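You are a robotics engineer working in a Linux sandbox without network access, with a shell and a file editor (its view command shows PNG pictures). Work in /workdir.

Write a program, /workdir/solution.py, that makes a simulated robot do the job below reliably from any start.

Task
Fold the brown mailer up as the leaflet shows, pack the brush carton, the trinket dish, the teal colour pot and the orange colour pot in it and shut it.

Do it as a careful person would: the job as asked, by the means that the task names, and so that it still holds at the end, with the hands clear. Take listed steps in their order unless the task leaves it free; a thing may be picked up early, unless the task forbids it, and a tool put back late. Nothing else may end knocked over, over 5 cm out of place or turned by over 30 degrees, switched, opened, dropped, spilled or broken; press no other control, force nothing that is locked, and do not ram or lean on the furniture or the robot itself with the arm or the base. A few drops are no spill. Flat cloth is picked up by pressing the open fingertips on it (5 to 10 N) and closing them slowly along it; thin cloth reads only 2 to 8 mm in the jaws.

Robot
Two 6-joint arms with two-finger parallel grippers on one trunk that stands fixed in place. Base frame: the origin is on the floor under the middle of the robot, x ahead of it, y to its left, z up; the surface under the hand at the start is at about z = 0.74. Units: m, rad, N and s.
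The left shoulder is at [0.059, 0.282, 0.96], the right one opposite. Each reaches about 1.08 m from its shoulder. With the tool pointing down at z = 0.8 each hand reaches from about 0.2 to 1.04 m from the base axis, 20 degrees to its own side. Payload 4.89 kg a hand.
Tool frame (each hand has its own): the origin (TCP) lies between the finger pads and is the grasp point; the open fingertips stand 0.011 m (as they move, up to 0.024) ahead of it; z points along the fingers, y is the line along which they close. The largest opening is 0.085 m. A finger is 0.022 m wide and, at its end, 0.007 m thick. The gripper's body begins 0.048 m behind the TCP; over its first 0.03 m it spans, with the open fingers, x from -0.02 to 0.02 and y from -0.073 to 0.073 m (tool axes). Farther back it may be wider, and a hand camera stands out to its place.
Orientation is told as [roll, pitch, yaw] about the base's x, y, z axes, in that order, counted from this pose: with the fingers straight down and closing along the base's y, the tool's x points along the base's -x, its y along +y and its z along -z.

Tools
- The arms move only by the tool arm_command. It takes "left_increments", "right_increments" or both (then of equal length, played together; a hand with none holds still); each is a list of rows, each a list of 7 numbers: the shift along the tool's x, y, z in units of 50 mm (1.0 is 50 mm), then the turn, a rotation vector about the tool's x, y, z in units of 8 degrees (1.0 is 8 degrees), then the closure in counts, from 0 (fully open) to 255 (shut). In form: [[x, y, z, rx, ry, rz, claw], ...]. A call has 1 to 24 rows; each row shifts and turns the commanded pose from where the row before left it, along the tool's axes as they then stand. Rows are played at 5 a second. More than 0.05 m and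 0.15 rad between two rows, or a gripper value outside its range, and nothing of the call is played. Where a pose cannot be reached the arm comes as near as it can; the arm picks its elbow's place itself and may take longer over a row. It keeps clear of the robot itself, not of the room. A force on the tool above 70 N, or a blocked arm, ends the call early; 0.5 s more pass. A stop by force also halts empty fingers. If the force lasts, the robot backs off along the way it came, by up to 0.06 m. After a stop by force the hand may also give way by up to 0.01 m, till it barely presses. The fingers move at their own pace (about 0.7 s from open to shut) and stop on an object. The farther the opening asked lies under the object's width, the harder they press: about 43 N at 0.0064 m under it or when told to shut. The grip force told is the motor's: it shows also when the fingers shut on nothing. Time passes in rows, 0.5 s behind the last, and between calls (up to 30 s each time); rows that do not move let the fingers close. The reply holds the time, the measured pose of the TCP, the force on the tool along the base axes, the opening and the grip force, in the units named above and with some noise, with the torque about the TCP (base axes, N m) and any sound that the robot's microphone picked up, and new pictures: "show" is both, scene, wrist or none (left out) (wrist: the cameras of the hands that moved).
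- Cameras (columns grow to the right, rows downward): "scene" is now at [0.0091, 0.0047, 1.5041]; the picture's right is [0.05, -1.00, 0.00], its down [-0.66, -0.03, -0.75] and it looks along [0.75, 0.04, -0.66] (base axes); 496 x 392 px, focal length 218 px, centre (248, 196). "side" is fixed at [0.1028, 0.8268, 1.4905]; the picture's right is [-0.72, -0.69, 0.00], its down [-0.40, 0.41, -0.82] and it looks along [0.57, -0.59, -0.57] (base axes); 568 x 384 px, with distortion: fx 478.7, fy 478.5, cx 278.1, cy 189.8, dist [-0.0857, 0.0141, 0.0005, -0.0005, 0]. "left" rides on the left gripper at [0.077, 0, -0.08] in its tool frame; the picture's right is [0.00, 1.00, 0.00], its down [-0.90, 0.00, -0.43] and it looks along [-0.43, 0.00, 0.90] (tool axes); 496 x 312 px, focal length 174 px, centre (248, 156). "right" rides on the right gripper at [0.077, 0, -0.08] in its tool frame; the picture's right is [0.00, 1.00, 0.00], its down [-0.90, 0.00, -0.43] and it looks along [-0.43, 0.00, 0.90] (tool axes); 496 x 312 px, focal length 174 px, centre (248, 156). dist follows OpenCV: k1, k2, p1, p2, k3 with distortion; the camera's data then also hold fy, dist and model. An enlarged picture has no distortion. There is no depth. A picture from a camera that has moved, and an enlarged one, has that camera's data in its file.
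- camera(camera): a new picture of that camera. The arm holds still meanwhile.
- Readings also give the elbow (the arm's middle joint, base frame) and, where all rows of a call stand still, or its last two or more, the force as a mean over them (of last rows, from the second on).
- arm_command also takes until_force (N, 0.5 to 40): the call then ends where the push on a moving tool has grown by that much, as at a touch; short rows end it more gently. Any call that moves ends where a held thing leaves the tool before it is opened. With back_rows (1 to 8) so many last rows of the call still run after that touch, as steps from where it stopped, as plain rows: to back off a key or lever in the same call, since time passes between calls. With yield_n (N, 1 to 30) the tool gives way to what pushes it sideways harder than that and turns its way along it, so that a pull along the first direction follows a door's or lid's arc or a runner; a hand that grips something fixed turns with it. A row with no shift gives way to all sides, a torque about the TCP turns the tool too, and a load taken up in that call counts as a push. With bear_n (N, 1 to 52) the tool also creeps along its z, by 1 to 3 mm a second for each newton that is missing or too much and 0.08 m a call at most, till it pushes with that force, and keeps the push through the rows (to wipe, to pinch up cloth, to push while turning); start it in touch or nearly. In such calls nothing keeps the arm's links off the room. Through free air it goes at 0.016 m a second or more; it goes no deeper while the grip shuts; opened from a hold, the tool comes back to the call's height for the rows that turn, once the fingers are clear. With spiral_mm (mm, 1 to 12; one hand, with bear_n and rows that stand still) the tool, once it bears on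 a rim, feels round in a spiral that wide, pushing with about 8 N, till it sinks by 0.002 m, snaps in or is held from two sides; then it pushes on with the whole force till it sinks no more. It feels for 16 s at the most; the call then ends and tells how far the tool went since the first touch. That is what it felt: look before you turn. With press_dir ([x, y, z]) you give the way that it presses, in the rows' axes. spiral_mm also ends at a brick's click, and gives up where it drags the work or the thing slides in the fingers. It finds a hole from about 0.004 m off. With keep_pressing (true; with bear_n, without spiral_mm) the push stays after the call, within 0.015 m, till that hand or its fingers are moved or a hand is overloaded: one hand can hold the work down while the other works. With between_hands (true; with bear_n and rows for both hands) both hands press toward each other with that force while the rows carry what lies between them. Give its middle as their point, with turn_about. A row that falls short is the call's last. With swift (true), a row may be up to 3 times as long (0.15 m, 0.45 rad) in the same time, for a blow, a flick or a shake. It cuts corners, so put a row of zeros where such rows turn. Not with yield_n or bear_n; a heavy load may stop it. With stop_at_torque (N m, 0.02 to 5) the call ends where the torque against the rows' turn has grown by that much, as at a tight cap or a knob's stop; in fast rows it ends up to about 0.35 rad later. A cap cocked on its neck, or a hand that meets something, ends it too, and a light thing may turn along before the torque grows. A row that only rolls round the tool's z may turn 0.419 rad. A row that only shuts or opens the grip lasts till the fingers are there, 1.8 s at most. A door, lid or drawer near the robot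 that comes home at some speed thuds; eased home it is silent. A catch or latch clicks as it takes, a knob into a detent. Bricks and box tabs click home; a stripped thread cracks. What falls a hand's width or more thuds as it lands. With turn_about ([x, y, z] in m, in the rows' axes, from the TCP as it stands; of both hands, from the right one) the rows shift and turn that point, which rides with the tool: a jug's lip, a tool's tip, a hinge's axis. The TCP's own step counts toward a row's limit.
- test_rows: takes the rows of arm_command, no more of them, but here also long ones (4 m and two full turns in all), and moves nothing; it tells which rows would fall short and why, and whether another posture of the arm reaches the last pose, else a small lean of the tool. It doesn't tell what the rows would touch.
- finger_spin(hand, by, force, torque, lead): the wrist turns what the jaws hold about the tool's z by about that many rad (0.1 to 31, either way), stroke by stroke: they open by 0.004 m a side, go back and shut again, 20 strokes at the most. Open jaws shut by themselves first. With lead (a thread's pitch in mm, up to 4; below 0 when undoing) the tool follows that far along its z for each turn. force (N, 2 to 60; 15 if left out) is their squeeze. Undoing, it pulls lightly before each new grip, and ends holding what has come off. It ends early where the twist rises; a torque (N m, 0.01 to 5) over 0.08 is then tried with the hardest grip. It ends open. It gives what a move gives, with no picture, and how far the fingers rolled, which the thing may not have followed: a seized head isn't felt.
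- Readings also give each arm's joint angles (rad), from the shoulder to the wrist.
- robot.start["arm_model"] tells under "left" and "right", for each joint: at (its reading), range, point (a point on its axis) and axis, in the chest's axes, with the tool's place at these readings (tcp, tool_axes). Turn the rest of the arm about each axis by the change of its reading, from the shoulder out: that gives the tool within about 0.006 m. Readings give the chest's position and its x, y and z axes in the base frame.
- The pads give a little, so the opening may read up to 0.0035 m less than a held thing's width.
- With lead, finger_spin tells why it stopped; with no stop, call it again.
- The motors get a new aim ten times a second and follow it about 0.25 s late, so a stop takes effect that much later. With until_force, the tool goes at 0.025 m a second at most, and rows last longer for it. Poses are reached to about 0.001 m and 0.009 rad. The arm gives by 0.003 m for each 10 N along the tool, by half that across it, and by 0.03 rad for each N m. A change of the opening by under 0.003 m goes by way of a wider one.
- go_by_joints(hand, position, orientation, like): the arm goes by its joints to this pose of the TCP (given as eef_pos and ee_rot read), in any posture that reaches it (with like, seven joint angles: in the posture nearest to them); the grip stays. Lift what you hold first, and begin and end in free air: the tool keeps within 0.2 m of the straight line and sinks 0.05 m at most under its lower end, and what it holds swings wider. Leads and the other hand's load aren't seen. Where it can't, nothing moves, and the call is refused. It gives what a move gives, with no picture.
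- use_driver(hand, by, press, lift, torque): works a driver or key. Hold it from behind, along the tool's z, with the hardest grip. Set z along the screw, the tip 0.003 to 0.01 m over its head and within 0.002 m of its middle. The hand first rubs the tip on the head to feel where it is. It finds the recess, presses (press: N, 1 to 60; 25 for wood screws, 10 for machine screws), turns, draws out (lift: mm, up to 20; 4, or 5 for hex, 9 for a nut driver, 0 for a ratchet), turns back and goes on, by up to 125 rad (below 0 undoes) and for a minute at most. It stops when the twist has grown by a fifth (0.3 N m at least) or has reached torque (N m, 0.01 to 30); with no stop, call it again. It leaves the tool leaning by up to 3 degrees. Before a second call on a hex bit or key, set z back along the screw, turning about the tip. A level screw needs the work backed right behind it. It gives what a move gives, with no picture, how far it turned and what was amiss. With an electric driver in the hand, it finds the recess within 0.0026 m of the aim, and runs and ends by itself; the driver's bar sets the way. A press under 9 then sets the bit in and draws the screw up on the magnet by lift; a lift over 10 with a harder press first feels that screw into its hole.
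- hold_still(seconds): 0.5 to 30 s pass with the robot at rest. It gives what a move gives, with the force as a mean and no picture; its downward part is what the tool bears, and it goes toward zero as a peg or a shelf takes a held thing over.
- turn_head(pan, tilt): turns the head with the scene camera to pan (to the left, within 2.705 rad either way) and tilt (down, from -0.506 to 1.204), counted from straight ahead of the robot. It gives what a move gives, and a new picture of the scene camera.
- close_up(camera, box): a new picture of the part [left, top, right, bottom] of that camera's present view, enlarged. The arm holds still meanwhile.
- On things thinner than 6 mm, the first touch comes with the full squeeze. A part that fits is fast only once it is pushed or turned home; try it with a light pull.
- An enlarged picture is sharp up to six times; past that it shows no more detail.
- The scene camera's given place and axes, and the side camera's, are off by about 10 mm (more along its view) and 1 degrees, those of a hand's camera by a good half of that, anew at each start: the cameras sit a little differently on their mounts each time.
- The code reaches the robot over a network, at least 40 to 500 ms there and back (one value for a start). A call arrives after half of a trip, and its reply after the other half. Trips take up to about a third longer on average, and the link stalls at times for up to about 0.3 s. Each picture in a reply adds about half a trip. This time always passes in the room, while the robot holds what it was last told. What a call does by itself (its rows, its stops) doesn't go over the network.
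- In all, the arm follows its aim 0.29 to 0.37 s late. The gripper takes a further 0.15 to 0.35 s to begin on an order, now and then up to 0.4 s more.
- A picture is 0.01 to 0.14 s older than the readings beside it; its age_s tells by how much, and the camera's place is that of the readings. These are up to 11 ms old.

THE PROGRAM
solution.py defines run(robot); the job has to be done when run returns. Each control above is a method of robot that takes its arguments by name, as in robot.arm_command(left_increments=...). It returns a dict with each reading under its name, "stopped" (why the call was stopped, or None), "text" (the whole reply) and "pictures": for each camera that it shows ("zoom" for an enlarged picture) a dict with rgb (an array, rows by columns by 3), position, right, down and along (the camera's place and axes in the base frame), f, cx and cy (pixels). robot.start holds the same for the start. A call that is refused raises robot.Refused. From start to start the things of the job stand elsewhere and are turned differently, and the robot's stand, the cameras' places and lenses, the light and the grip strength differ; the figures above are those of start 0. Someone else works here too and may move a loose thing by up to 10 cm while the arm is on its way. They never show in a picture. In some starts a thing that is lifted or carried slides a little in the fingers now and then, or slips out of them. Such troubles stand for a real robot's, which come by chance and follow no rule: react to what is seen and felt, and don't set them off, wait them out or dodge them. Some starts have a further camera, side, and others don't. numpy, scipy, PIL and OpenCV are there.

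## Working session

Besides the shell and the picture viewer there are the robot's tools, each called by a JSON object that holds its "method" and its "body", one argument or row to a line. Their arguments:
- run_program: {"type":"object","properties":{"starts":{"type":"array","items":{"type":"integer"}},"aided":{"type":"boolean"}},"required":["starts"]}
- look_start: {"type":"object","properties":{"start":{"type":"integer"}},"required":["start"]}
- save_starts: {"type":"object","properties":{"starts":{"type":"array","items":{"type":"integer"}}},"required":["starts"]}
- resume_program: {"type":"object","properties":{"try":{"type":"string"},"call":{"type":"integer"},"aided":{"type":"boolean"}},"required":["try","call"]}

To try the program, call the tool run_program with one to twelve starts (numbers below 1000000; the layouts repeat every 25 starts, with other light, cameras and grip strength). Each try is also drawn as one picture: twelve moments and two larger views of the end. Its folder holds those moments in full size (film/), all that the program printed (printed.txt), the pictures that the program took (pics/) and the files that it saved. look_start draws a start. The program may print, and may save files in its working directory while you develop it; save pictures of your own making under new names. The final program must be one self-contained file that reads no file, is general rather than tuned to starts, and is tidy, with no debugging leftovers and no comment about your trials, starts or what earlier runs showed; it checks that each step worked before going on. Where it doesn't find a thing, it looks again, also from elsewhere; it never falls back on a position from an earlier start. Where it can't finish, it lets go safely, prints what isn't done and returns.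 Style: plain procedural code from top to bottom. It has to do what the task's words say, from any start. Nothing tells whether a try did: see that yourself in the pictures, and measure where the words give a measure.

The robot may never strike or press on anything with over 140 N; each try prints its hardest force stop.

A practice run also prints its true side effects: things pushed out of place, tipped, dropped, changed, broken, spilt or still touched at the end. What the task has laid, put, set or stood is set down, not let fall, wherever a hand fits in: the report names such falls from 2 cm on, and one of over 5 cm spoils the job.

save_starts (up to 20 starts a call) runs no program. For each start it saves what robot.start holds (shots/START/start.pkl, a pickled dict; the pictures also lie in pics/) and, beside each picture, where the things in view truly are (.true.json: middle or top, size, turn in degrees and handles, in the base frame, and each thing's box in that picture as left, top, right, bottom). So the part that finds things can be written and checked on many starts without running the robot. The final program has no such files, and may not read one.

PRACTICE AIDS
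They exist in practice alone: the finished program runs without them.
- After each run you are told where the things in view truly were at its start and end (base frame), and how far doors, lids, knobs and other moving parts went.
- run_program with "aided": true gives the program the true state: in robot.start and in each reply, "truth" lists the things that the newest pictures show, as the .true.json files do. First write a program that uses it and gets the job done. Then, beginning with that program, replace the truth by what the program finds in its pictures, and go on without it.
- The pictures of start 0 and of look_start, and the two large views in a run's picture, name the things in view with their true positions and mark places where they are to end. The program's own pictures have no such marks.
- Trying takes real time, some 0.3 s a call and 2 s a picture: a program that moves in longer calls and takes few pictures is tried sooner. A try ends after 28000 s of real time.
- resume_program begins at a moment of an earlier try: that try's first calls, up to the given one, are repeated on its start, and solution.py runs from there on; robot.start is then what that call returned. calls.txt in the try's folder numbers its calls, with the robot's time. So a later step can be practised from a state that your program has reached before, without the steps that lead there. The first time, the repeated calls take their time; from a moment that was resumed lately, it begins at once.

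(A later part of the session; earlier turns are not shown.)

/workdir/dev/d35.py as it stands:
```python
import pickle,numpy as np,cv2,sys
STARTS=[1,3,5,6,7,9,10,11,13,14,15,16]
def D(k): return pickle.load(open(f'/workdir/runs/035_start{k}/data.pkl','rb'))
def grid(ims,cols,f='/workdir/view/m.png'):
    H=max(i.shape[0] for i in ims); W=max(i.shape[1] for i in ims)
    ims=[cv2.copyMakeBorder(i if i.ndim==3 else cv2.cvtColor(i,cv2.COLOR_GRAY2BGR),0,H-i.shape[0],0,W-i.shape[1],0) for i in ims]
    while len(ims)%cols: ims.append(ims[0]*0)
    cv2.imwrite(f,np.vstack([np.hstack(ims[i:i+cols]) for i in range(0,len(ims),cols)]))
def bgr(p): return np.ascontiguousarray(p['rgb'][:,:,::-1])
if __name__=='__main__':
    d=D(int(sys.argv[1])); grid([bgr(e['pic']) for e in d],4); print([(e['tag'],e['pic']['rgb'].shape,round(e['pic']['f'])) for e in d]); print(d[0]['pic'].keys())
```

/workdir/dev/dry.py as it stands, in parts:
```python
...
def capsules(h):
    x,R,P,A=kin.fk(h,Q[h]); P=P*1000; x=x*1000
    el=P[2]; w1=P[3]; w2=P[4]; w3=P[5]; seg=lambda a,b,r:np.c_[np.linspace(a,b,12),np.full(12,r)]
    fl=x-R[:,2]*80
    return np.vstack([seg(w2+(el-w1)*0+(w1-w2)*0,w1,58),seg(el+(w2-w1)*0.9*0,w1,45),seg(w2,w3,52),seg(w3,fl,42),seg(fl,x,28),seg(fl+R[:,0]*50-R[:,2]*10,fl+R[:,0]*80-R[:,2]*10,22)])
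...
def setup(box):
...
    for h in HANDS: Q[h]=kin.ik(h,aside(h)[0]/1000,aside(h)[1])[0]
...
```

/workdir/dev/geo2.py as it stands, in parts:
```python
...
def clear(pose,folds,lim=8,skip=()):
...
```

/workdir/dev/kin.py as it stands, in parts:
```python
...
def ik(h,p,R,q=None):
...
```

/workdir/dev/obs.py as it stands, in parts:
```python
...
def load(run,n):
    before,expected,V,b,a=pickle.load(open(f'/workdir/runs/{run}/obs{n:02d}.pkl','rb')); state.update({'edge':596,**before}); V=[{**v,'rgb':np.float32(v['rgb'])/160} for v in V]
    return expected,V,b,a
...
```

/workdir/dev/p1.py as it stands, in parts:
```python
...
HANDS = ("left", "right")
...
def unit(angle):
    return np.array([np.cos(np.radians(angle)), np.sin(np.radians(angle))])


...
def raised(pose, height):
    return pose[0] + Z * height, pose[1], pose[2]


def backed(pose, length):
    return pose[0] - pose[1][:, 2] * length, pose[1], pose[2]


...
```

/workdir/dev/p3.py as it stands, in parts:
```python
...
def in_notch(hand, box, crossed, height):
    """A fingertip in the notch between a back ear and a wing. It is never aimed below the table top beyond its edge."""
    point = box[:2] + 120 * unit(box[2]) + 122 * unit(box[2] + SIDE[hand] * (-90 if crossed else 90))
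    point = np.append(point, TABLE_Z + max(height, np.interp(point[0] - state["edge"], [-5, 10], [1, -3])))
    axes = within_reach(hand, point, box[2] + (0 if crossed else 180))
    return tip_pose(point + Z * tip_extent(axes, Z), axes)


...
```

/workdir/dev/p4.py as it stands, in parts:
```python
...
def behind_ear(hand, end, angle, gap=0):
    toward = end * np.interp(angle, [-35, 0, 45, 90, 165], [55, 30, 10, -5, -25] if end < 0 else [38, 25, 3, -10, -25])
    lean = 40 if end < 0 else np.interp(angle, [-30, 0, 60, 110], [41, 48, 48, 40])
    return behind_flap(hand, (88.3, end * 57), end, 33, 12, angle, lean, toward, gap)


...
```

{"method": "run_program", "body": {
  "starts": [0,11,3],
  "aided": true
}}

```text
start 0: the program ran to its end; ended at 296 s after 175 calls; force stops 0; side effects: none; picture: runs/043_start0/film.png
truly, at the start (base frame, m): brown mailer middle [0.752, 0.048, 0.741], turned -94.0 degrees; brush carton middle [0.725, 0.344, 0.749], turned -128.0 degrees; brown mailer inside top [0.756, 0.048, 0.742], turned -94.0 degrees; trinket dish middle [0.946, 0.316, 0.75], turned -110.0 degrees; colour pot middle [0.817, -0.344, 0.75], turned -179.0 degrees; colour pot middle [0.821, -0.221, 0.75], turned -159.0 degrees; brown mailer left inner wall middle [0.764, 0.224, 0.741], turned to 0.0 degrees (shut 90.0, open 0.0); brown mailer left wall top middle [0.762, 0.195, 0.741], turned to 0.0 degrees (shut 90.0, open 0.0); brown mailer left front ear middle [0.679, 0.167, 0.741], turned to -0.0 degrees (shut 90.0, open 0.0); brown mailer left outer wall middle [0.76, 0.166, 0.741], turned to -0.0 degrees (shut 90.0, open 0.0); brass thumb nut middle [0.83, 0.415, 0.746], turned -90.0 degrees; brown mailer left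 back ear middle [0.841, 0.155, 0.741], turned to 0.0 degrees (shut 90.0, open 0.0); letter d block middle [0.68, 0.505, 0.76], turned 94.0 degrees; letter a block middle [0.74, 0.505, 0.76], turned -85.0 degrees; brown mailer right inner wall middle [0.739, -0.128, 0.741], turned to 0.0 degrees (shut 90.0, open 0.0); brown mailer right wall top middle [0.741, -0.099, 0.741], turned to 0.0 degrees (shut 90.0, open 0.0)
truly, at the end (base frame, m): brown mailer middle [0.672, -0.002, 0.762], turned -94.0 degrees; brush carton middle [0.725, 0.344, 0.749], turned -128.0 degrees; brown mailer inside top [0.676, -0.003, 0.762], turned -94.0 degrees; trinket dish middle [0.946, 0.316, 0.75], turned -110.0 degrees; colour pot middle [0.817, -0.344, 0.75], turned -179.0 degrees; colour pot middle [0.844, -0.251, 0.75], turned -159.0 degrees; brown mailer right inner wall middle [0.659, -0.178, 0.762], turned to 0.0 degrees (shut 90.0, open 0.0); brown mailer left inner wall middle [0.685, 0.173, 0.764], turned to 0.1 degrees (shut 90.0, open 0.0); brown mailer right wall top middle [0.661, -0.149, 0.762], turned to 0.3 degrees (shut 90.0, open 0.0); brown mailer right front ear middle [0.639, -0.086, 0.807], turned to 95.0 degrees (shut 90.0, open 0.0); brown mailer left wall top middle [0.683, 0.145, 0.763], turned to 0.9 degrees (shut 90.0, open 0.0); brown mailer left front ear middle [0.651, 0.085, 0.808], turned to 97.4 degrees (shut 90.0, open 0.0); brown mailer right outer wall middle [0.663, -0.12, 0.762], turned to 0.3 degrees (shut 90.0, open 0.0); brown mailer left outer wall middle [0.68, 0.115, 0.763], turned to 0.0 degrees (shut 90.0, open 0.0); brown mailer right back ear middle [0.742, -0.096, 0.766], turned to 90.3 degrees (shut 90.0, open 0.0); brown mailer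 left back ear middle [0.757, 0.105, 0.742], turned to -1.2 degrees (shut 90.0, open 0.0)
truly, parts that move: brown mailer left inner wall turns from 90 (shut) to 0 (open) degrees: 0 at the start, 0 to 0.2 on the way, 0.1 at the end; brown mailer left wall top turns from 90 (shut) to 0 (open) degrees: 0 at the start, 0 to 2.2 on the way, 0.9 at the end; brown mailer left front ear turns from 90 (shut) to 0 (open) degrees: -0 at the start, -54.1 to 172 on the way, 97.4 at the end; brown mailer left outer wall turns from 90 (shut) to 0 (open) degrees: -0 at the start, -0.2 to 1.3 on the way, 0 at the end; brown mailer left back ear turns from 90 (shut) to 0 (open) degrees: 0 at the start, -45 to 1.4 on the way, -1.2 at the end; brown mailer right inner wall turns from 90 (shut) to 0 (open) degrees: 0 at the start, 0 to 0 on the way, 0 at the end; brown mailer right wall top turns from 90 (shut) to 0 (open) degrees: 0 at the start, 0 to 0.3 on the way, 0.3 at the end; brown mailer front wall turns from 90 (shut) to 0 (open) degrees: 0 at the start, 0 to 159.3 on the way, 70 at the end
TROUBLE the mailer cannot be made out

start 11: the program ran to its end; ended at 321 s after 171 calls; force stops 1, the hardest at 70 N; side effects: kit box is still touched; kit box left dust is still touched; picture: runs/043_start11/film.png
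truly, at the start (base frame, m): brown mailer middle [0.8, 0.021, 0.741], turned 144.0 degrees; brush carton middle [0.977, 0.278, 0.749], turned -171.0 degrees; brown mailer inside top [0.797, 0.018, 0.742], turned 144.0 degrees; trinket dish middle [0.871, 0.229, 0.75], turned -143.0 degrees; colour pot middle [0.865, -0.387, 0.75], turned 134.0 degrees; colour pot middle [0.893, -0.287, 0.75], turned -119.0 degrees; brown mailer tuck flap middle [0.656, -0.176, 0.741], turned to -0.0 degrees (shut 90.0, open 0.0); brown mailer right lid wing middle [0.619, -0.053, 0.741], turned to 0.0 degrees (shut 90.0, open 0.0); brown mailer lid middle [0.703, -0.112, 0.741], turned to -0.0 degrees (shut 90.0, open 0.0); letter a block middle [0.73, 0.605, 0.76], turned -94.0 degrees; brown mailer left lid wing middle [0.785, -0.174, 0.741], turned to 0.0 degrees (shut 90.0, open 0.0); letter h block middle [0.73, 0.555, 0.76], turned -87.0 degrees; letter e block middle [0.73, 0.505, 0.76], turned -93.0 degrees; brown mailer right back ear middle [0.661, 0.022, 0.741], turned to 0.0 degrees (shut 90.0, open 0.0)
truly, at the end (base frame, m): brown mailer middle [0.715, -0.034, 0.741], turned -94.0 degrees; brush carton middle [0.943, 0.299, 0.749], turned 180.0 degrees; brown mailer inside top [0.719, -0.034, 0.742], turned -94.0 degrees; trinket dish middle [0.871, 0.229, 0.75], turned -143.0 degrees; colour pot middle [0.865, -0.387, 0.75], turned 134.0 degrees; colour pot middle [0.893, -0.287, 0.75], turned -119.0 degrees; brown mailer left lid wing middle [0.814, 0.061, 0.846], turned to -6.2 degrees (shut 90.0, open 0.0); brown mailer front wall middle [0.656, -0.03, 0.767], turned to 82.7 degrees (shut 90.0, open 0.0); brown mailer right front ear middle [0.673, -0.117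, 0.769], turned to 95.9 degrees (shut 90.0, open 0.0); brown mailer right back ear middle [0.747, -0.126, 0.772], turned to 88.5 degrees (shut 90.0, open 0.0); brown mailer back wall middle [0.778, -0.039, 0.767], turned to 74.2 degrees (shut 90.0, open 0.0); brown mailer right outer wall middle [0.706, -0.152, 0.741], turned to 0.3 degrees (shut 90.0, open 0.0); brown mailer left back ear middle [0.792, 0.073, 0.764], turned to -14.3 degrees (shut 90.0, open 0.0); brown mailer right wall top middle [0.704, -0.181, 0.741], turned to 0.2 degrees (shut 90.0, open 0.0); brown mailer lid middle [0.803, -0.041, 0.845], turned to -3.4 degrees (shut 90.0, open 0.0); brown mailer left outer wall middle [0.723, 0.084, 0.741], turned to 0.2 degrees (shut 90.0, open 0.0)
truly, parts that move: brown mailer tuck flap turns from 90 (shut) to 0 (open) degrees: -0 at the start, -0 to -0 on the way, 0 at the end; brown mailer right lid wing turns from 90 (shut) to 0 (open) degrees: 0 at the start, -0.2 to 5.1 on the way, 5.1 at the end; brown mailer lid turns from 90 (shut) to 0 (open) degrees: -0 at the start, -3.5 to 2.3 on the way, -3.4 at the end; brown mailer left lid wing turns from 90 (shut) to 0 (open) degrees: 0 at the start, -6.2 to 0.9 on the way, -6.2 at the end; brown mailer right back ear turns from 90 (shut) to 0 (open) degrees: 0 at the start, -41.8 to 159.3 on the way, 88.5 at the end; brown mailer back wall turns from 90 (shut) to 0 (open) degrees: -0 at the start, -0.2 to 155.8 on the way, 74.2 at the end; brown mailer right outer wall turns from 90 (shut) to 0 (open) degrees: -0 at the start, -0 to 0.5 on the way, 0.3 at the end; brown mailer right wall top turns from 90 (shut) to 0 (open) degrees: -0 at the start, -0 to 0.2 on the way, 0.2 at the end
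TROUBLE stopped in row 8 (left hand): the force on the tool passed its limit at 70 N (the readings are from after the stop); the commanded pose is now the measured one

start 3: the program ran to its end; ended at 92 s after 68 calls; force stops 0; side effects: kit box left dust is still touched; kit box right back ear is still touched; picture: runs/043_start3/film.png
truly, at the start (base frame, m): brown mailer middle [0.86, -0.097, 0.741], turned 88.0 degrees; brush carton middle [0.964, 0.169, 0.749], turned 20.0 degrees; brown mailer inside top [0.856, -0.097, 0.742], turned 88.0 degrees; trinket dish middle [0.889, 0.25, 0.75], turned -95.0 degrees; colour pot middle [1.023, -0.34, 0.75], turned -57.0 degrees; colour pot middle [0.831, -0.352, 0.75], turned 15.0 degrees; pouring collar middle [0.74, -0.55, 0.746], turned -90.0 degrees; mould key middle [0.835, -0.523, 0.748], turned -90.0 degrees; plaster cup model middle [0.735, -0.645, 0.766], turned -90.0 degrees; brown mailer left lid wing middle [0.69, -0.193, 0.741], turned to 0.0 degrees (shut 90.0, open 0.0); brown mailer left inner wall middle [0.854, -0.273, 0.741], turned to 0.0 degrees (shut 90.0, open 0.0); mould key middle [0.89, -0.518, 0.748], turned -90.0 degrees; brown mailer left back ear middle [0.775, -0.207, 0.741], turned to 0.0 degrees (shut 90.0, open 0.0); brown mailer left wall top middle [0.855, -0.244, 0.741], turned to 0.0 degrees (shut 90.0, open 0.0); brown mailer right lid wing middle [0.697, 0.012, 0.741], turned to 0.0 degrees (shut 90.0, open 0.0); brown mailer left outer wall middle [0.856, -0.215, 0.741], turned to -0.0 degrees (shut 90.0, open 0.0)
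truly, at the end (base frame, m): brown mailer middle [0.795, -0.092, 0.741], turned 1.0 degrees; brush carton middle [0.775, 0.261, 0.749], turned 0.0 degrees; brown mailer inside top [0.795, -0.088, 0.742], turned 1.0 degrees; trinket dish middle [0.889, 0.25, 0.75], turned -95.0 degrees; colour pot middle [1.023, -0.34, 0.75], turned -57.0 degrees; colour pot middle [0.831, -0.352, 0.75], turned 15.0 degrees; brown mailer right back ear middle [0.907, -0.008, 0.741], turned to -0.2 degrees (shut 90.0, open 0.0); brown mailer left lid wing middle [0.69, 0.073, 0.741], turned to -0.0 degrees (shut 90.0, open 0.0); brown mailer left back ear middle [0.681, -0.013, 0.741], turned to 0.2 degrees (shut 90.0, open 0.0); brown mailer right lid wing middle [0.895, 0.077, 0.741], turned to 0.3 degrees (shut 90.0, open 0.0); brown mailer right outer wall middle [0.913, -0.09, 0.741], turned to -0.0 degrees (shut 90.0, open 0.0); brown mailer right wall top middle [0.943, -0.089, 0.741], turned to 0.0 degrees (shut 90.0, open 0.0); brown mailer right inner wall middle [0.971, -0.089, 0.741], turned to 0.0 degrees (shut 90.0, open 0.0); brown mailer lid middle [0.792, 0.073, 0.741], turned to 0.2 degrees (shut 90.0, open 0.0); brown mailer back wall middle [0.794, -0.009, 0.741], turned to -0.2 degrees (shut 90.0, open 0.0); brown mailer left outer wall middle [0.677, -0.094, 0.741], turned to 0.0 degrees (shut 90.0, open 0.0)
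truly, parts that move: brown mailer left lid wing turns from 90 (shut) to 0 (open) degrees: 0 at the start, -0.2 to 0 on the way, -0 at the end; brown mailer left inner wall turns from 90 (shut) to 0 (open) degrees: 0 at the start, 0 to 0 on the way, 0 at the end; brown mailer left back ear turns from 90 (shut) to 0 (open) degrees: 0 at the start, 0 to 0.2 on the way, 0.2 at the end; brown mailer left wall top turns from 90 (shut) to 0 (open) degrees: 0 at the start, 0 to 0 on the way, 0 at the end; brown mailer right lid wing turns from 90 (shut) to 0 (open) degrees: 0 at the start, 0 to 0.3 on the way, 0.3 at the end; brown mailer left outer wall turns from 90 (shut) to 0 (open) degrees: -0 at the start, -0 to -0 on the way, 0 at the end; brown mailer back wall turns from 90 (shut) to 0 (open) degrees: -0 at the start, -0.2 to -0 on the way, -0.2 at the end; brown mailer lid turns from 90 (shut) to 0 (open) degrees: -0 at the start, -0 to 0.2 on the way, 0.2 at the end
TROUBLE a pose is out of reach
```

```bash
cd /workdir/runs; for s in 0 11 3; do echo "== $s"; cut -c1-230 043_start$s/log.txt; done
```

```text
== 0
0 calibrate #0 t0
  o1 #33 calibrate s0.97 [751.8  48.1  -4.2] e[-0.2  0.1 -0.2]
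1 make_room #33 t55
  o2 #40 make_room s0.98 [751.6  48.1  -4.2] e[-0.4  0.1 -0.2]
  o3 #58 make_room s0.97 [751.8  48.2  -4.2] e[-0.2  0.2 -0.2]
2 bring_home #58 t80
  o4 #64 bring_home s0.95 [751.8  48.1  -4.2] e[ 0.3 -0.1 -0.1]
    steer:873 l d[-0.2  0.1  3. ] f[-1.8  0.4  7.8] l0 r d[ 0.2 -1.8  2.9] f[-1.4 -1.1  7.1] l0
    steer:873 l d[ 0.9 -0.6  4.8] f[ 4.1 -1.8  7.9] l0 r d[-0.1 -1.5  4.4] f[-3.5 -1.8 12.1] l0
  o5 #72 bring_home s1.00 [666.3   5.4   1.9] e[ 0.3  0.1 -0. ]
3 raise_front_wall #72 t100
  o6 #76 approach s0.89 [665.9   5.5   1.8] e[-0.1  0.3 -0.2]
  o7 #88 raise_front_ s0.96 [667.4   5.3   2.1] e[0.4 0.3 0.2] fw=82 lfe=-8/-10 rfe=-9/-10
4 fold_back_wall #88 t130
  o8 #92 approach s0.88 [667.3   5.6   2.1] e[0.3 0.7 0.1]
  o9 #99 approach s0.84 [657.7   0.4   0.4] e[ 0.9 -0.   0.1] (fw 90)
  o10 #114 crease_back_ s0.84 [657.2   0.1   0. ] e[0.2 0.  0. ] bw=25/25
  o11 #129 fold_back_wa s0.97 [659.1   1.3   0.7] e[-0.   0.2 -0.1] bw=95 lid=-1 fw=88 lfe=-19/-27 lbe=-22/-21 rfe=-20/-27 rbe=-22
5 fold_ears('right',) #129 t215
  o12 #133 approach s0.96 [659.    1.    0.7] e[-0.1 -0.1 -0.2] (fw 95) (lfe -27)
  o13 #149 fold_ears s0.72 [661.3   1.2   2.2] e[ 0.7  0.2 -0. ] rfe=90/95 rbe=92 (lfe -27)
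6 fold_ears('left',) #149 t254
  o14 #153 approach s0.65 [661.1   1.4   2.2] e[0.1 0.4 0.2] (rfe 95) (bw 84)
  o15 #175 fold_ears s0.09 [661.1   1.4   2.2] e[-10.6   3.7   6.2] lfe=-24/97 lbe=-1/-1 (rfe 95)
end 293.2
== 11
0 calibrate #0 t0
  o1 #33 calibrate s0.98 [ 799.6   21.5 -126. ] e[-0.4  0.5 -0. ]
1 make_room #33 t60
  o2 #40 make_room s0.97 [ 799.5   21.6 -126. ] e[-0.5  0.6 -0. ]
  o3 #58 make_room s0.97 [ 799.5   21.5 -126. ] e[-0.5  0.5 -0. ]
2 bring_home #58 t91
  o4 #64 bring_home s0.87 [ 799.7   21.  -126.1] e[-0.1 -0.3 -0.1]
    steer:873 l d[-1.1 -1.4 -0.4] f[ 0.   0.2 -0.5] l0 r d[-0.7  1.3  2.9] f[-1.2  0.2  5. ] l0
    steer:873 l d[-0.9  0.3  4.7] f[-1.6  3.4  9.6] l0 r d[-0.9  0.   2.6] f[-1.5 -2.2  6.5] l7
  o5 #72 bring_home s0.92 [776.4  16.8 -79.1] e[-0.1 -0.2  0. ]
  o6 #78 bring_home s0.88 [776.6  16.9 -79.2] e[ 0.  -0.1  0. ]
    steer:873 l d[-1.2 -0.2  1.9] f[-0.7  1.4  6.5] l19 r d[-1.3  1.4  3.1] f[-2.1 -0.6  5. ] l0
    steer:873 l d[ 1.2 -1.4  4.6] f[ 3.  -1.6 13. ] l0 r d[-0.6 -0.6  4.6] f[-2.9 -3.6 11.7] l0
  o7 #87 bring_home s1.00 [710.1 -29.   -4.9] e[1.1 0.3 0.1]
3 raise_front_wall #87 t145
  o8 #91 approach s0.86 [709.4 -28.9  -4.9] e[ 0.   0.3 -0. ]
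  o9 #103 raise_front_ s0.96 [711.3 -29.   -4.8] e[0.6 0.4 0. ] fw=83 lfe=-7/-9 rfe=-7/-9
4 fold_back_wall #103 t175
  o10 #107 approach s0.84 [710.9 -29.   -4.8] e[-0.   0.3  0.1]
  o11 #114 approach s0.93 [705.  -30.5  -0.3] e[0.2 0.3 0. ] (fw 90)
  o12 #129 crease_back_ s0.87 [704.1 -31.3  -0.7] e[ 0.2  0.4 -0.1] bw=26/25
  o13 #144 fold_back_wa s0.97 [705.5 -30.6  -0.4] e[ 0.2  0.3 -0. ] bw=94 lid=-0 fw=89 lfe=-18/-24 lbe=-22/-20 rfe=-17/-24 rbe=-21
5 fold_ears('right',) #144 t266
  o14 #148 approach s0.94 [705.5 -30.6  -0.4] e[ 0.3  0.4 -0.2] (fw 94) (lfe -24)
  o15 #164 fold_ears s0.68 [707.8 -29.7   1.1] e[-0.2  0.3 -0.1] rfe=90/96 rbe=82 (rw 5) (lfe -24)
6 fold_ears('left',) #164 t308
  o16 #168 approach s0.61 [707.8 -29.9   1.1] e[-0.3  0.1 -0. ] (rw 5) (rfe 96) (fw 83) (rbe 89) (bw 82)
   !! #171 fold_ears:1025 stopped in row 8 (left hand): the force on the tool passed its limit at 70 N (the readings are from after the 
   XX #171 stopped in row 8 (left hand): the force on the tool passed its limit at 70 N (the readings are from after the stop); the commanded pose is now the measured one [0.0, 0.0] [0.4 2.  2.7] [-1.1  0.6  3.3]
end 320.4
== 3
0 calibrate #0 t0
  o1 #33 calibrate s0.97 [ 860.   -96.9 -182.1] e[ 0.   0.1 -0.1]
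1 make_room #33 t49
  o2 #40 make_room s0.98 [ 859.8  -97.  -182.1] e[-0.2 -0.  -0.1]
  o3 #58 make_room s0.96 [ 859.9  -97.  -182.1] e[-0.1 -0.  -0.1]
2 bring_home #58 t72
  o4 #64 bring_home s0.93 [ 859.6  -97.1 -182.1] e[-0.3 -0.1 -0.2]
    steer:873 l d[ 0.7 -0.   2.9] f[-1.7  1.5  5.3] l0 r d[-0.7 -0.7  2.8] f[-2.6 -0.3  6.8] l0
   !! #68 steer:873  right hand out of reach, approached as far as the arm can: row 9 (row 9: the arm would meet the other arm; short by 0.006 m and 0.035 rad)
   XX #68 a pose is out of reach [0.0, 0.0] [-2.2  4.7  8.5] [-2.5 -3.5 11. ]
end 92.3
```

View /workdir/runs/043_start0/film.png

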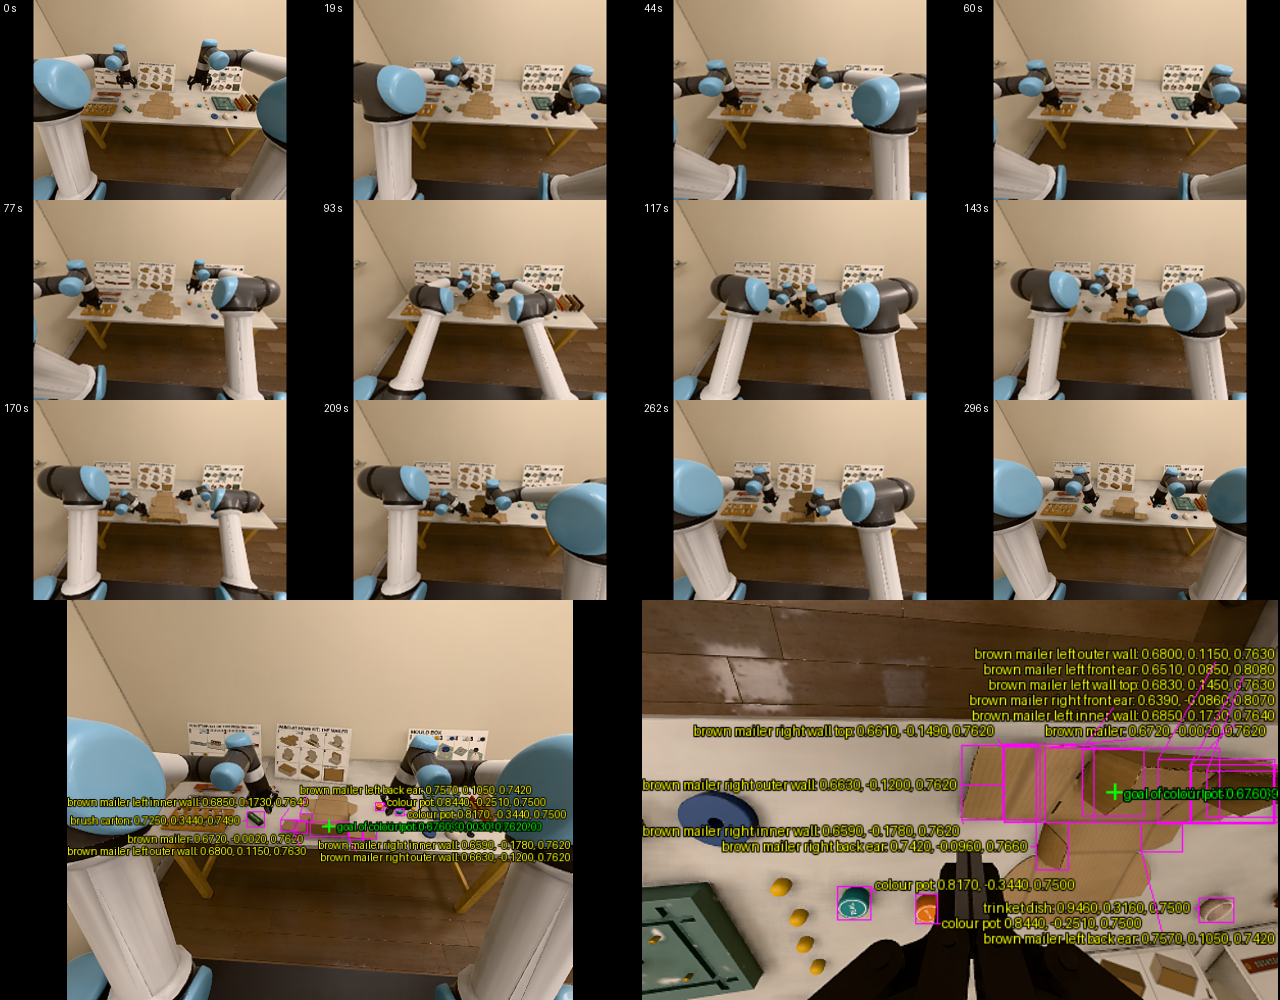

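```bash
cd /workdir; sed -n '168,175p' runs/043_start11/calls.txt | cut -c1-400; ls runs/043_start11 runs/043_start11/film; cat dev/geo2.py; sed -n '/^def ear/,/^def /p' dev/lib3.py
```

```text
168 314.5 s camera
169 316.3 s arm_command
170 318.2 s arm_command
171 320.4 s arm_command
runs/043_start11:
calls.txt
film
film.png
log.txt
obs01.pkl
obs02.pkl
obs03.pkl
obs04.pkl
obs05.pkl
obs06.pkl
obs07.pkl
obs08.pkl
obs09.pkl
obs10.pkl
obs11.pkl
obs12.pkl
obs13.pkl
obs14.pkl
obs15.pkl
obs16.pkl
pics
printed.txt
solution.py
state00.pkl
state01.pkl
state02.pkl
state03.pkl
state04.pkl
state05.pkl
state06.pkl

runs/043_start11/film:
00_0s.png
01_21s.png
02_43s.png
03_60s.png
04_79s.png
05_98s.png
06_131s.png
07_163s.png
08_191s.png
09_227s.png
10_285s.png
11_321s.png
exec(open('/workdir/dev/dry.py').read().split("if __name__")[0])
_g=open('/workdir/dev/geo.py').read()
def tiplen(g): return float(np.interp(g,[0,64,128,192,255],[10.8,17.5,21.5,23.5,23.9]))
exec(_g[_g.index('def boxpts'):_g.index('def arcpts')]); exec(_g[_g.index('def pdist'):_g.index('def hand(')])
def parts(pose): return {k:pose[0]+X_@pose[1].T for k,X_ in cloud(round(255*(1-pose[2]/85))).items()}
def clear(pose,folds,lim=8,skip=()):
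    H=parts(pose); out=[]
    for n,(o,ax) in panel_frames(state['box'],folds).items():
        R=np.stack([ax[0],ax[1],np.cross(ax[0],ax[1])],1)
        for k,P in H.items():
            d=pdist((P-o)@R+[0,0,1],cv2.convexHull(np.float32(PANELS[n][3]))[:,0]).min()
            if d<lim and (n,k) not in skip: out.append(f"{n}/{k}:{d:.0f}")
    out+=[f"table/{k}:{P[:,2].min()-740:.0f}" for k,P in H.items() if P[:,2].min()-740<(15 if k!="pad" else 0)]
    return " ".join(out)
def earpush(h,s,t,extra=0,r=33,z=12):
    """s=-1 front ear, +1 back ear"""
    a=np.radians(t); e=np.array([np.cos(a),-s*np.sin(a)]); n=np.array([np.sin(a),s*np.cos(a)])
    az=s*np.interp(t,[-35,0,45,90,165],[55,30,10,-5,-25] if s<0 else [48,25,3,-10,-25]); l=np.interp(t,[60,110],[40,40] if s<0 else [48,40])
    R=S["B"].T@O(h,-90,l,az); m=np.array([n[0]*SG[h],n[1],0]); d=1+11*abs(m@R[:,0])+7*abs(m@R[:,1])+extra
    U,v=np.array([88.3,s*57])+r*e+d*n
    return P(h,U,v,z,-90,l,az)
def ear(h,s,top=168):
```

View /workdir/runs/043_start11/film.png

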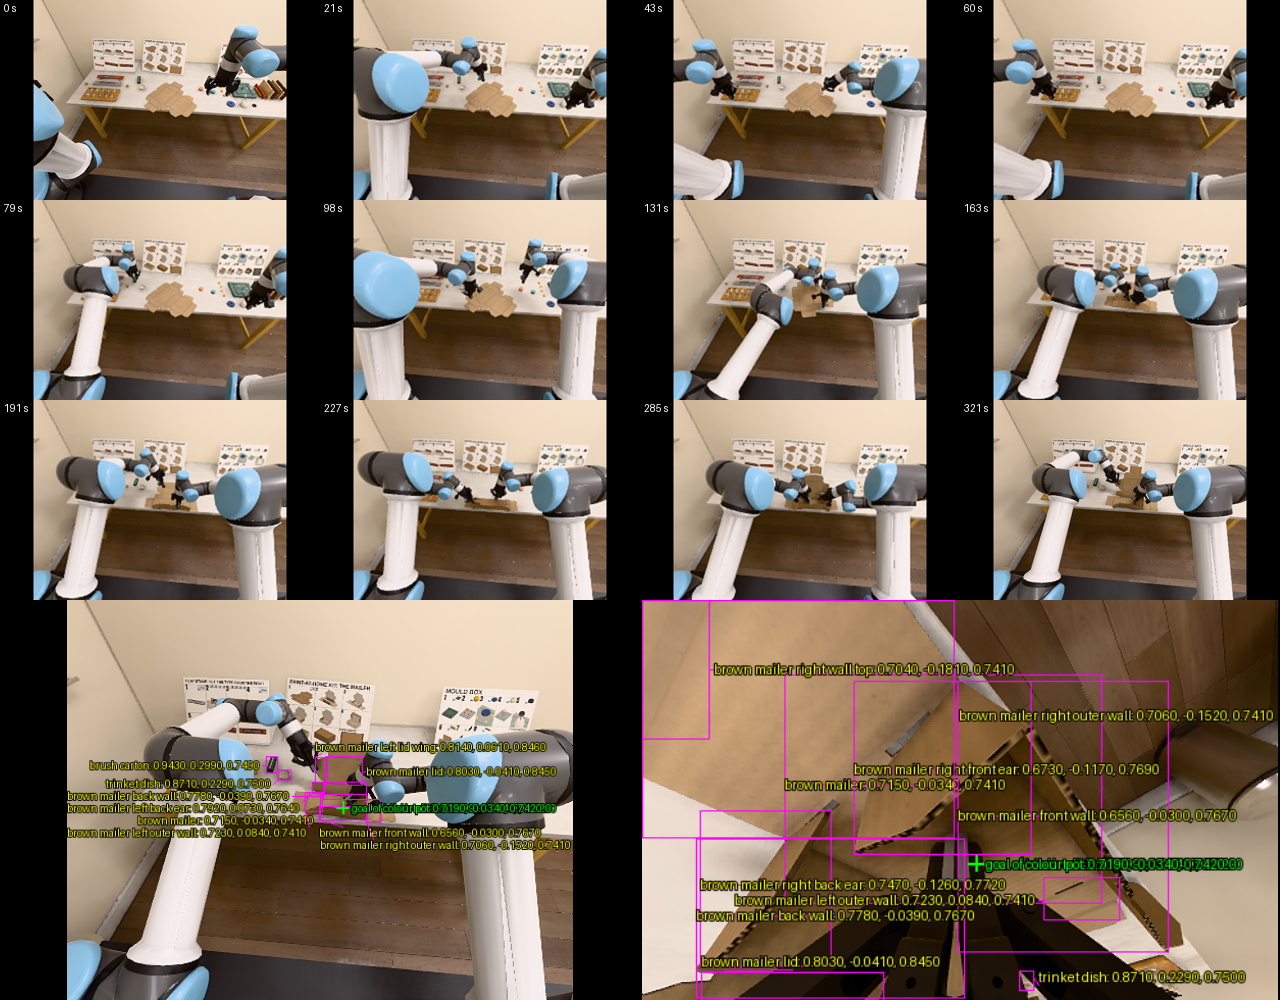

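```bash
cd /workdir; grep -A14 '^def ear(' dev/lib3.py; cat dev/geo.py | head -50; cat dev/dry.py; grep -h 'ear(' runs/02[0-9]_start0/solution.py | grep -v def | sort | uniq -c
```

```text
def ear(h,s,top=168):
    a=earpush(h,s,-30,10); hi=(a[0]-a[1][:,2]*0.06,a[1],255); hi2=(hi[0]+[0,0,0.07],a[1],255)
    go(**{h:[hi2,hi,a]})
    go(**{h:[earpush(h,s,t) for t in np.linspace(-30,top,21)]}); still(1); see(f"ear{s}",(SG[h]*90,0,30),120)
    b=earpush(h,s,75,5)
    go(**{h:[earpush(h,s,t) for t in np.linspace(top,85,6)]+[b,(b[0]-b[1][:,2]*0.06,b[1],255)]}); see("rel",(SG[h]*90,0,30),120)
def gcount(w): return int(round(np.interp(w,[0,85],[228,0])))
def base_hold(h,depth=10): hold(h,25,-2,-45,15,-20,depth,130)
def side_lift(h):
    def E(U,z,lean=0): return P(h,U,0,z,0,lean,0,off=(-11,0,0))
    go(**{h:[E(218,100),E(214,20),E(213,6)]})
    go(**{h:[E(212,-0.3),E(197,-0.3)]},step=3); brief("pushed")
    go(**{h:[E(*arc((147.5,-0.3),49.5,t)) for t in np.arange(2.5,51,2.5)]}); see("lift",(SG[h]*130,0,20),120)
    go(**{h:[E(190,46),E(222,45)]}); see("let",(SG[h]*130,0,20),120)
def side_roll(h):
"""offline clearance model: gripper point cloud against the mailer's panels (box frame, mm)"""
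import numpy as np, cv2
from scipy.spatial.transform import Rotation as Rot
exec(open('/workdir/dev/lib3.py').read())
setbox((0.70,0.0),-90)
def boxpts(x0,x1,y0,y1,z0,z1,d=4):
    g=[np.linspace(a,b,max(2,int(abs(b-a)/d)+1)) for a,b in ((x0,x1),(y0,y1),(z0,z1))]
    X=np.stack(np.meshgrid(*g,indexing='ij'),-1)
    m=np.ones(X.shape[:3],bool); m[1:-1,1:-1,1:-1]=False; return X[m]
def bar(a,b,r,hx):
    return np.vstack([[[x,p[0]+r*np.cos(t),p[1]+r*np.sin(t)] for x in np.linspace(-hx,hx,5) for t in np.arange(8)*np.pi/4] for p in np.linspace(a,b,14)])
def cyl(r,z0,z1): return np.array([[r*np.cos(t),r*np.sin(t),z] for z in np.arange(z0,z1,8) for t in np.arange(28)*np.pi/14])
_c={}
def cloud(g):
    if g in _c: return _c[g]
    w=max(0,85*(1-g/255))/2; tipz=tiplen(g); parts={}
    ph=np.arcsin(np.clip((w-4.7)/57.15,-1,1)); drv=np.radians(46)*(1-w/42.5)
    pad=[];link=[]
    for s in (1,-1):
        pad.append(boxpts(-11,11,s*w,s*(w+7),tipz-25,tipz,3))
        j=(w+7.5,tipz-44.5); k=(w+25.5,tipz-51); d=(30.6+31.8*np.cos(drv-0.13),-83.7+31.8*np.sin(drv-0.13))
        f=lambda p:np.array([s*p[0],p[1]])
        link+=[bar(f((w+4,tipz-20)),f(k),4.5,12),bar(f(k),f(d),5,13.5),bar(f(d),f((30.6,-83.5)),6,12),bar(f(j),f((13.2,-77.5)),5.5,19.5)]
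    parts={"pad":np.vstack(pad),"link":np.vstack(link),"palm":boxpts(-20,20,-36,36,-78,-48,6),"body":cyl(37.5,-150,-78),"wrist":cyl(46,-290,-150),"cam":boxpts(45,95,-15,15,-112,-74,6),"lump":boxpts(-58,-35,-18,18,-135,-92,6)}
    _c[g]=parts; return parts
def arcpts(c,r,a0,a1): return [(c[0]+r*np.cos(a),c[1]+r*np.sin(a)) for a in np.radians(np.linspace(a0,a1,6))]
def panels(A):
    """A: angles by short name; returns name -> (outline, R, t)"""
    def hinge(par,p,ax,a):
        R,t=par; Q=Rot.from_rotvec(np.array(ax,float)*np.radians(a)).as_matrix(); p=np.array([*p,1.0]); return R@Q,t+R@(p-Q@p)
    I=(np.eye(3),np.zeros(3)); g=lambda k:A.get(k,A.get(k[1:],0) if len(k)==3 and k[0] in "LR" and k!="Lid" else 0)
    rect=lambda u0,u1,v0,v1:[(u0,v0),(u1,v0),(u1,v1),(u0,v1)]
    F=hinge(I,(0,-56),(-1,0,0),g("F")); B=hinge(I,(0,56),(1,0,0),g("B")); L=hinge(B,(0,110.4),(1,0,0),g("Lid")); T=hinge(L,(0,219.8),(1,0,0),g("Tk"))
    out={"base":(rect(-90.8,90.8,-56,56),*I),"F":(rect(-88.3,88.3,-109.8,-56),*F),"B":(rect(-88.3,88.3,56,110.4),*B),"Lid":(rect(-82.2,82.2,110.4,219.8),*L),
      "Tk":([(-78,219.8),(78,219.8)]+arcpts((60,249),18,0,90)+arcpts((-60,249),18,90,180),*T)}
    ear=np.array([(88.3,57.3),(136,57.3),(140.8,62),(140.8,92.5),(116,106.3),(88.3,108.3)]); wing=np.array(arcpts((82.5,158),46,-90,0)+[(128.5,198.5),(82.5,214.5)])
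    for n,s in (("R",1),("L",-1)):
        m=lambda o,t=1:np.array(o)*[s,t]; ax=(0,-s,0)
        out[n+"fe"]=(m(ear,-1),*hinge(F,(s*88.3,0),ax,g(n+"fe"))); out[n+"be"]=(m(ear),*hinge(B,(s*88.3,0),ax,g(n+"be")))
        out[n+"wg"]=(m(wing),*hinge(L,(s*82.2,0),ax,g(n+"wg")))
        ow=hinge(I,(s*90.8,0),ax,g(n+"ow")); wt=hinge(ow,(s*144.9,0),ax,g(n+"wt")); iw=hinge(wt,(s*149.4,0),ax,g(n+"iw"))
        out[n+"ow"]=(m(rect(90.8,149.4,-56.8,56.8)),*ow); out[n+"iw"]=(m([(149.4,-53.8),(202.5,-50.2),(202.5,50.2),(149.4,53.8)]),*iw)
    return out
def pdist(X,o):
    o=np.array(o,float); a=o[None]; b=np.roll(o,-1,0)[None]; p=X[:,None,:2]; e=b-a
    t=np.clip(((p-a)*e).sum(-1)/np.maximum((e*e).sum(-1),1e-9),0,1); d=np.linalg.norm(p-a-t[...,None]*e,axis=-1).min(1)
    cr=e[...,0]*(p-a)[...,1]-e[...,1]*(p-a)[...,0]; ins=(cr>=-1e-6).all(1)|(cr<=1e-6).all(1)
    return np.hypot(np.where(ins,0,d),X[:,2]-1)-1
def hand(pose):
    p,R,g=pose; return {k:toB(p+X@R.T/1000) for k,X in cloud(g).items()}
import sys,glob,inspect; sys.path.insert(0,'/workdir/dev')
import kin,pickle
for f in sorted(glob.glob('/workdir/dev/p[0-9]*.py')): exec(open(f).read())
np.set_printoptions(precision=0,suppress=True,linewidth=200)
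LOG=[]; Q={}
def capsules(h):
    x,R,P,A=kin.fk(h,Q[h]); P=P*1000; x=x*1000
    el=P[2]; w1=P[3]; w2=P[4]; w3=P[5]; seg=lambda a,b,r:np.c_[np.linspace(a,b,12),np.full(12,r)]
    fl=x-R[:,2]*80
    return np.vstack([seg(w2+(el-w1)*0+(w1-w2)*0,w1,58),seg(el+(w2-w1)*0.9*0,w1,45),seg(w2,w3,52),seg(w3,fl,42),seg(fl,x,28),seg(fl+R[:,0]*50-R[:,2]*10,fl+R[:,0]*80-R[:,2]*10,22)])
def move_both(ways,step=40,twist=8.4):
    steps=in_steps(ways,step,twist); fr=[f for f in inspect.stack(0)[1:] if f.function not in('move','set_jaws','rest','approach','pin','slide')][0]
    for k in range(len(next(iter(steps.values())))):
        e={}
        for h,p in steps.items():
            q,err=kin.ik(h,p[k][0]/1000,p[k][1],Q[h]); Q[h]=q; state['aim'][h]=p[k]; e[h]=(err*1000,spare_reach(h,p[k]))
        a,b=capsules('left'),capsules('right'); d=(np.linalg.norm(a[:,None,:3]-b[None,:,:3],axis=-1)-a[:,None,3]-b[None,:,3]).min()
        for h in e: LOG.append((fr.function,fr.lineno,h,*e[h],d,Q[h].copy()))
def observe(expected=None): state['folds'].update(expected or {}); return 0
def expect(c,m): pass
def wait(s=0): pass
def check_aim(h): pass
def log(*a): pass
def measured(h): return state['aim'][h]
def force(h): return np.zeros(3)
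def look(c): return None
def spot_item(name,*a): return state['items'].get(name)
def setup(box):
    LOG.clear(); globals()['DEPTHS']=[0,0,40]*12; state.update(clicks=2,carried=None,folds={},items={},box=np.array(box,float),home=np.array(box,float),clutter=np.array([[0.,0]]),edge=box[0]-62)
    state['shoulders']={h:(np.array(kin.M[h]['point'][0])+[0,0,.96])*1000 for h in HANDS}; state['aim']={h:aside(h) for h in HANDS}
    for h in HANDS: Q[h]=kin.ik(h,aside(h)[0]/1000,aside(h)[1])[0]
def report(tag):
    out={}
    for f,l,h,err,sp,d,q in LOG:
        if err>0.5 or sp<5 or d<15:
            o=out.setdefault((f,l,h[0]),[0,999,999]); o[:]=max(o[0],err),min(o[1],sp),min(o[2],d)
    print(tag,len(LOG),' '.join(f"{f}:{l}{h}{np.array(o)}" for (f,l,h),o in out.items()))
if __name__=='__main__':
    for box in ((657,0,0),(707,0,0),(712,40,2),(712,-40,-2),(652,40,0)):
        setup(box); state['items']={"teal pot":np.array([800,-320,0.]),"orange pot":np.array([720,-320,0.]),"brush carton":np.array([720,320,0.]),"trinket dish":np.array([850,330,0.])}
        for step,*a in JOB[3:]: step(*a)
        report(box)
    E=np.array([(l[3],l[4]) for l in LOG]); print('min spare with ok ik',E[E[:,0]<0.2,1].min())
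      2     ear(h,1); go(left=up(h,60)); ear(h,-1); go(left=up(h,60)); see("ears")
      1     ear(h,1); go(right=up(h,60)); ear(h,-1); h="left"
```

```bash
cd /workdir; cat > dev/t20.py <<'E'
exec(open('/workdir/dev/dry.py').read().split("if __name__")[0])
def gap(box,crossed,z=0):
    for h in HANDS:
        p=in_notch(h,box,crossed,z); q,err=kin.ik(h,p[0]/1000,p[1],Q[h]); Q[h]=q
    a,b=capsules('left'),capsules('right'); D=(np.linalg.norm(a[:,None,:3]-b[None,:,:3],axis=-1)-a[:,None,3]-b[None,:,3]); i,j=np.unravel_index(D.argmin(),D.shape); return D.min(),i//12,j//12
for hx,hy in ((657,0),(707,0),(707,-40),(707,40),(657,-40)):
    for crossed,hs in ((True,[170,150,130,120,110,100,95,90,85,80,75]),(False,[20,40,60,70,75,80,85,90,95,100,110])):
        setup((hx,hy,0)); out=[]
        for hd in hs:
            box=np.append(np.array([hx+88,hy])-50*unit(hd),hd); g=gap(box,crossed); out.append(f"{hd}:{g[0]:.0f}({g[1]}{g[2]})")
        print(hx,hy,crossed,*out)
E
python dev/t20.py; python - <<'E'
import pickle
s=pickle.load(open('/workdir/runs/043_start3/state02.pkl','rb'))[0]; print(s['home'],s['edge'],s['shoulders'])
E
sed -n '64,68p' runs/043_start3/calls.txt
```

```text
657 0 True 170:140(22) 150:134(22) 130:112(02) 120:98(02) 110:86(02) 100:77(02) 95:73(02) 90:70(02) 85:68(02) 80:66(02) 75:65(02)
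657 0 False 20:139(22) 40:130(22) 60:102(20) 70:83(20) 75:74(20) 80:66(20) 85:56(20) 90:49(20) 95:43(20) 100:41(20) 110:39(20)
707 0 True 170:140(22) 150:134(22) 130:111(02) 120:97(02) 110:85(02) 100:76(02) 95:65(02) 90:53(02) 85:41(02) 80:29(02) 75:23(02)
707 0 False 20:139(22) 40:126(22) 60:91(20) 70:67(20) 75:54(20) 80:42(20) 85:29(20) 90:18(20) 95:7(20) 100:2(20) 110:-7(20)
707 -40 True 170:140(22) 150:135(22) 130:115(02) 120:101(02) 110:88(02) 100:68(02) 95:56(02) 90:43(02) 85:30(02) 80:18(02) 75:5(02)
707 -40 False 20:138(22) 40:125(22) 60:89(20) 70:66(20) 75:55(20) 80:45(20) 85:36(20) 90:27(20) 95:20(20) 100:13(20) 110:14(20)
707 40 True 170:140(22) 150:131(22) 130:107(02) 120:94(02) 110:82(02) 100:74(02) 95:71(02) 90:64(02) 85:53(02) 80:47(02) 75:37(02)
707 40 False 20:140(22) 40:129(22) 60:97(20) 70:70(20) 75:56(20) 80:41(20) 85:28(20) 90:14(20) 95:0(20) 100:-12(20) 110:-30(20)
657 -40 True 170:140(22) 150:136(22) 130:116(02) 120:102(02) 110:89(02) 100:79(02) 95:75(02) 90:71(02) 85:69(02) 80:62(02) 75:52(02)
657 -40 False 20:139(22) 40:128(22) 60:104(20) 70:88(20) 75:79(20) 80:73(20) 85:68(20) 90:63(20) 95:59(20) 100:56(20) 110:56(20)
[708. -40.   0.] 646.0 {'left': array([ 60.1, 420.1, 960.1]), 'right': array([  60.1, -419.9,  960.1])}
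64 81.3 s camera
65 82.7 s arm_command
66 84.3 s arm_command
67 89.9 s arm_command
68 92.3 s arm_command
```

```bash
cd /workdir; cat > dev/t21.py <<'E'
exec(open('/workdir/dev/geo2.py').read())
setup((707,0,0)); h="left"
for bw in (78,84,96):
    F={"back wall":bw,"front wall":90,"left back ear":-22,"left front ear":-27}
    s=behind_ear(h,1,-30,10)
    print(bw)
    for name,p in (("b60r70",raised(backed(s,60),70)),("b60r35",raised(backed(s,60),35)),("b60",backed(s,60)),("b30",backed(s,30)),("s",s)): print("  ",name,clear(p,F,10))
    for a in (-20,0,30,60,90,120,150,165): print("  ",a,clear(behind_ear(h,1,a),{**F,"left back ear":a},5,[("left back ear","pad")]))
F={"back wall":90,"front wall":90,"left back ear":90,"left front ear":-27}
s=behind_ear(h,-1,-30,10)
for name,p in (("b60r70",raised(backed(s,60),70)),("b60",backed(s,60)),("b30",backed(s,30)),("s",s)): print("  ",name,clear(p,F,10))
for a in (-20,0,30,60,90,120,150,165): print("  ",a,clear(behind_ear(h,-1,a),{**F,"left front ear":a},5,[("left front ear","pad")]))
E
python dev/t21.py; python dev/obs.py 043_start11 13 15 16
```

```text
78
   b60r70 
   b60r35 
   b60 
   b30 
   s left back ear/link:9
   -20 left back ear/link:-1
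   0 left back ear/link:0 table/link:15
   30 left back ear/link:3 left outer wall/pad:4
   60 left outer wall/pad:5
   90 left outer wall/pad:4
   120 base/pad:4
   150 base/pad:3
   165 base/pad:3
84
   b60r70 
   b60r35 
   b60 
   b30 
   s 
   -20 left back ear/link:-1
   0 left back ear/link:3 table/link:15
   30 left outer wall/pad:4
   60 left outer wall/pad:5
   90 left outer wall/pad:4
   120 base/pad:4
   150 base/pad:3
   165 base/pad:3
96
   b60r70 
   b60r35 
   b60 
   b30 
   s 
   -20 left back ear/link:4
   0 table/link:15
   30 left outer wall/pad:4
   60 left outer wall/pad:5
   90 left outer wall/pad:4
   120 base/pad:4
   150 base/pad:3 left back ear/link:4 left wing/lump:0
   165 base/pad:3 back wall/link:5 left back ear/link:2 left wing/body:1 left wing/lump:-1
   b60r70 
   b60 
   b30 
   s 
   -20 left front ear/link:4
   0 
   30 left outer wall/pad:4
   60 left outer wall/pad:5
   90 left outer wall/pad:5
   120 base/pad:4
   150 base/pad:3 left wing/lump:-1
   165 base/pad:3 left front ear/link:5 left wing/lump:-1
043_start11 13 s0.97 [705.5 -30.6  -0.4] [ 0.2  0.3 -0. ] bw=94/nan lid=-0/nan fw=89/nan lfe=-18/-24 lbe=-22/-20 rfe=-17/-24 rbe=-21/nan
043_start11 15 s0.69 [707.8 -29.6   1.1] [-0.2  0.4 -0.1] rfe=90/96 rbe=83/nan
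043_start11 16 s0.62 [707.8 -29.9   1.1] [-0.3  0.1 -0. ]
```

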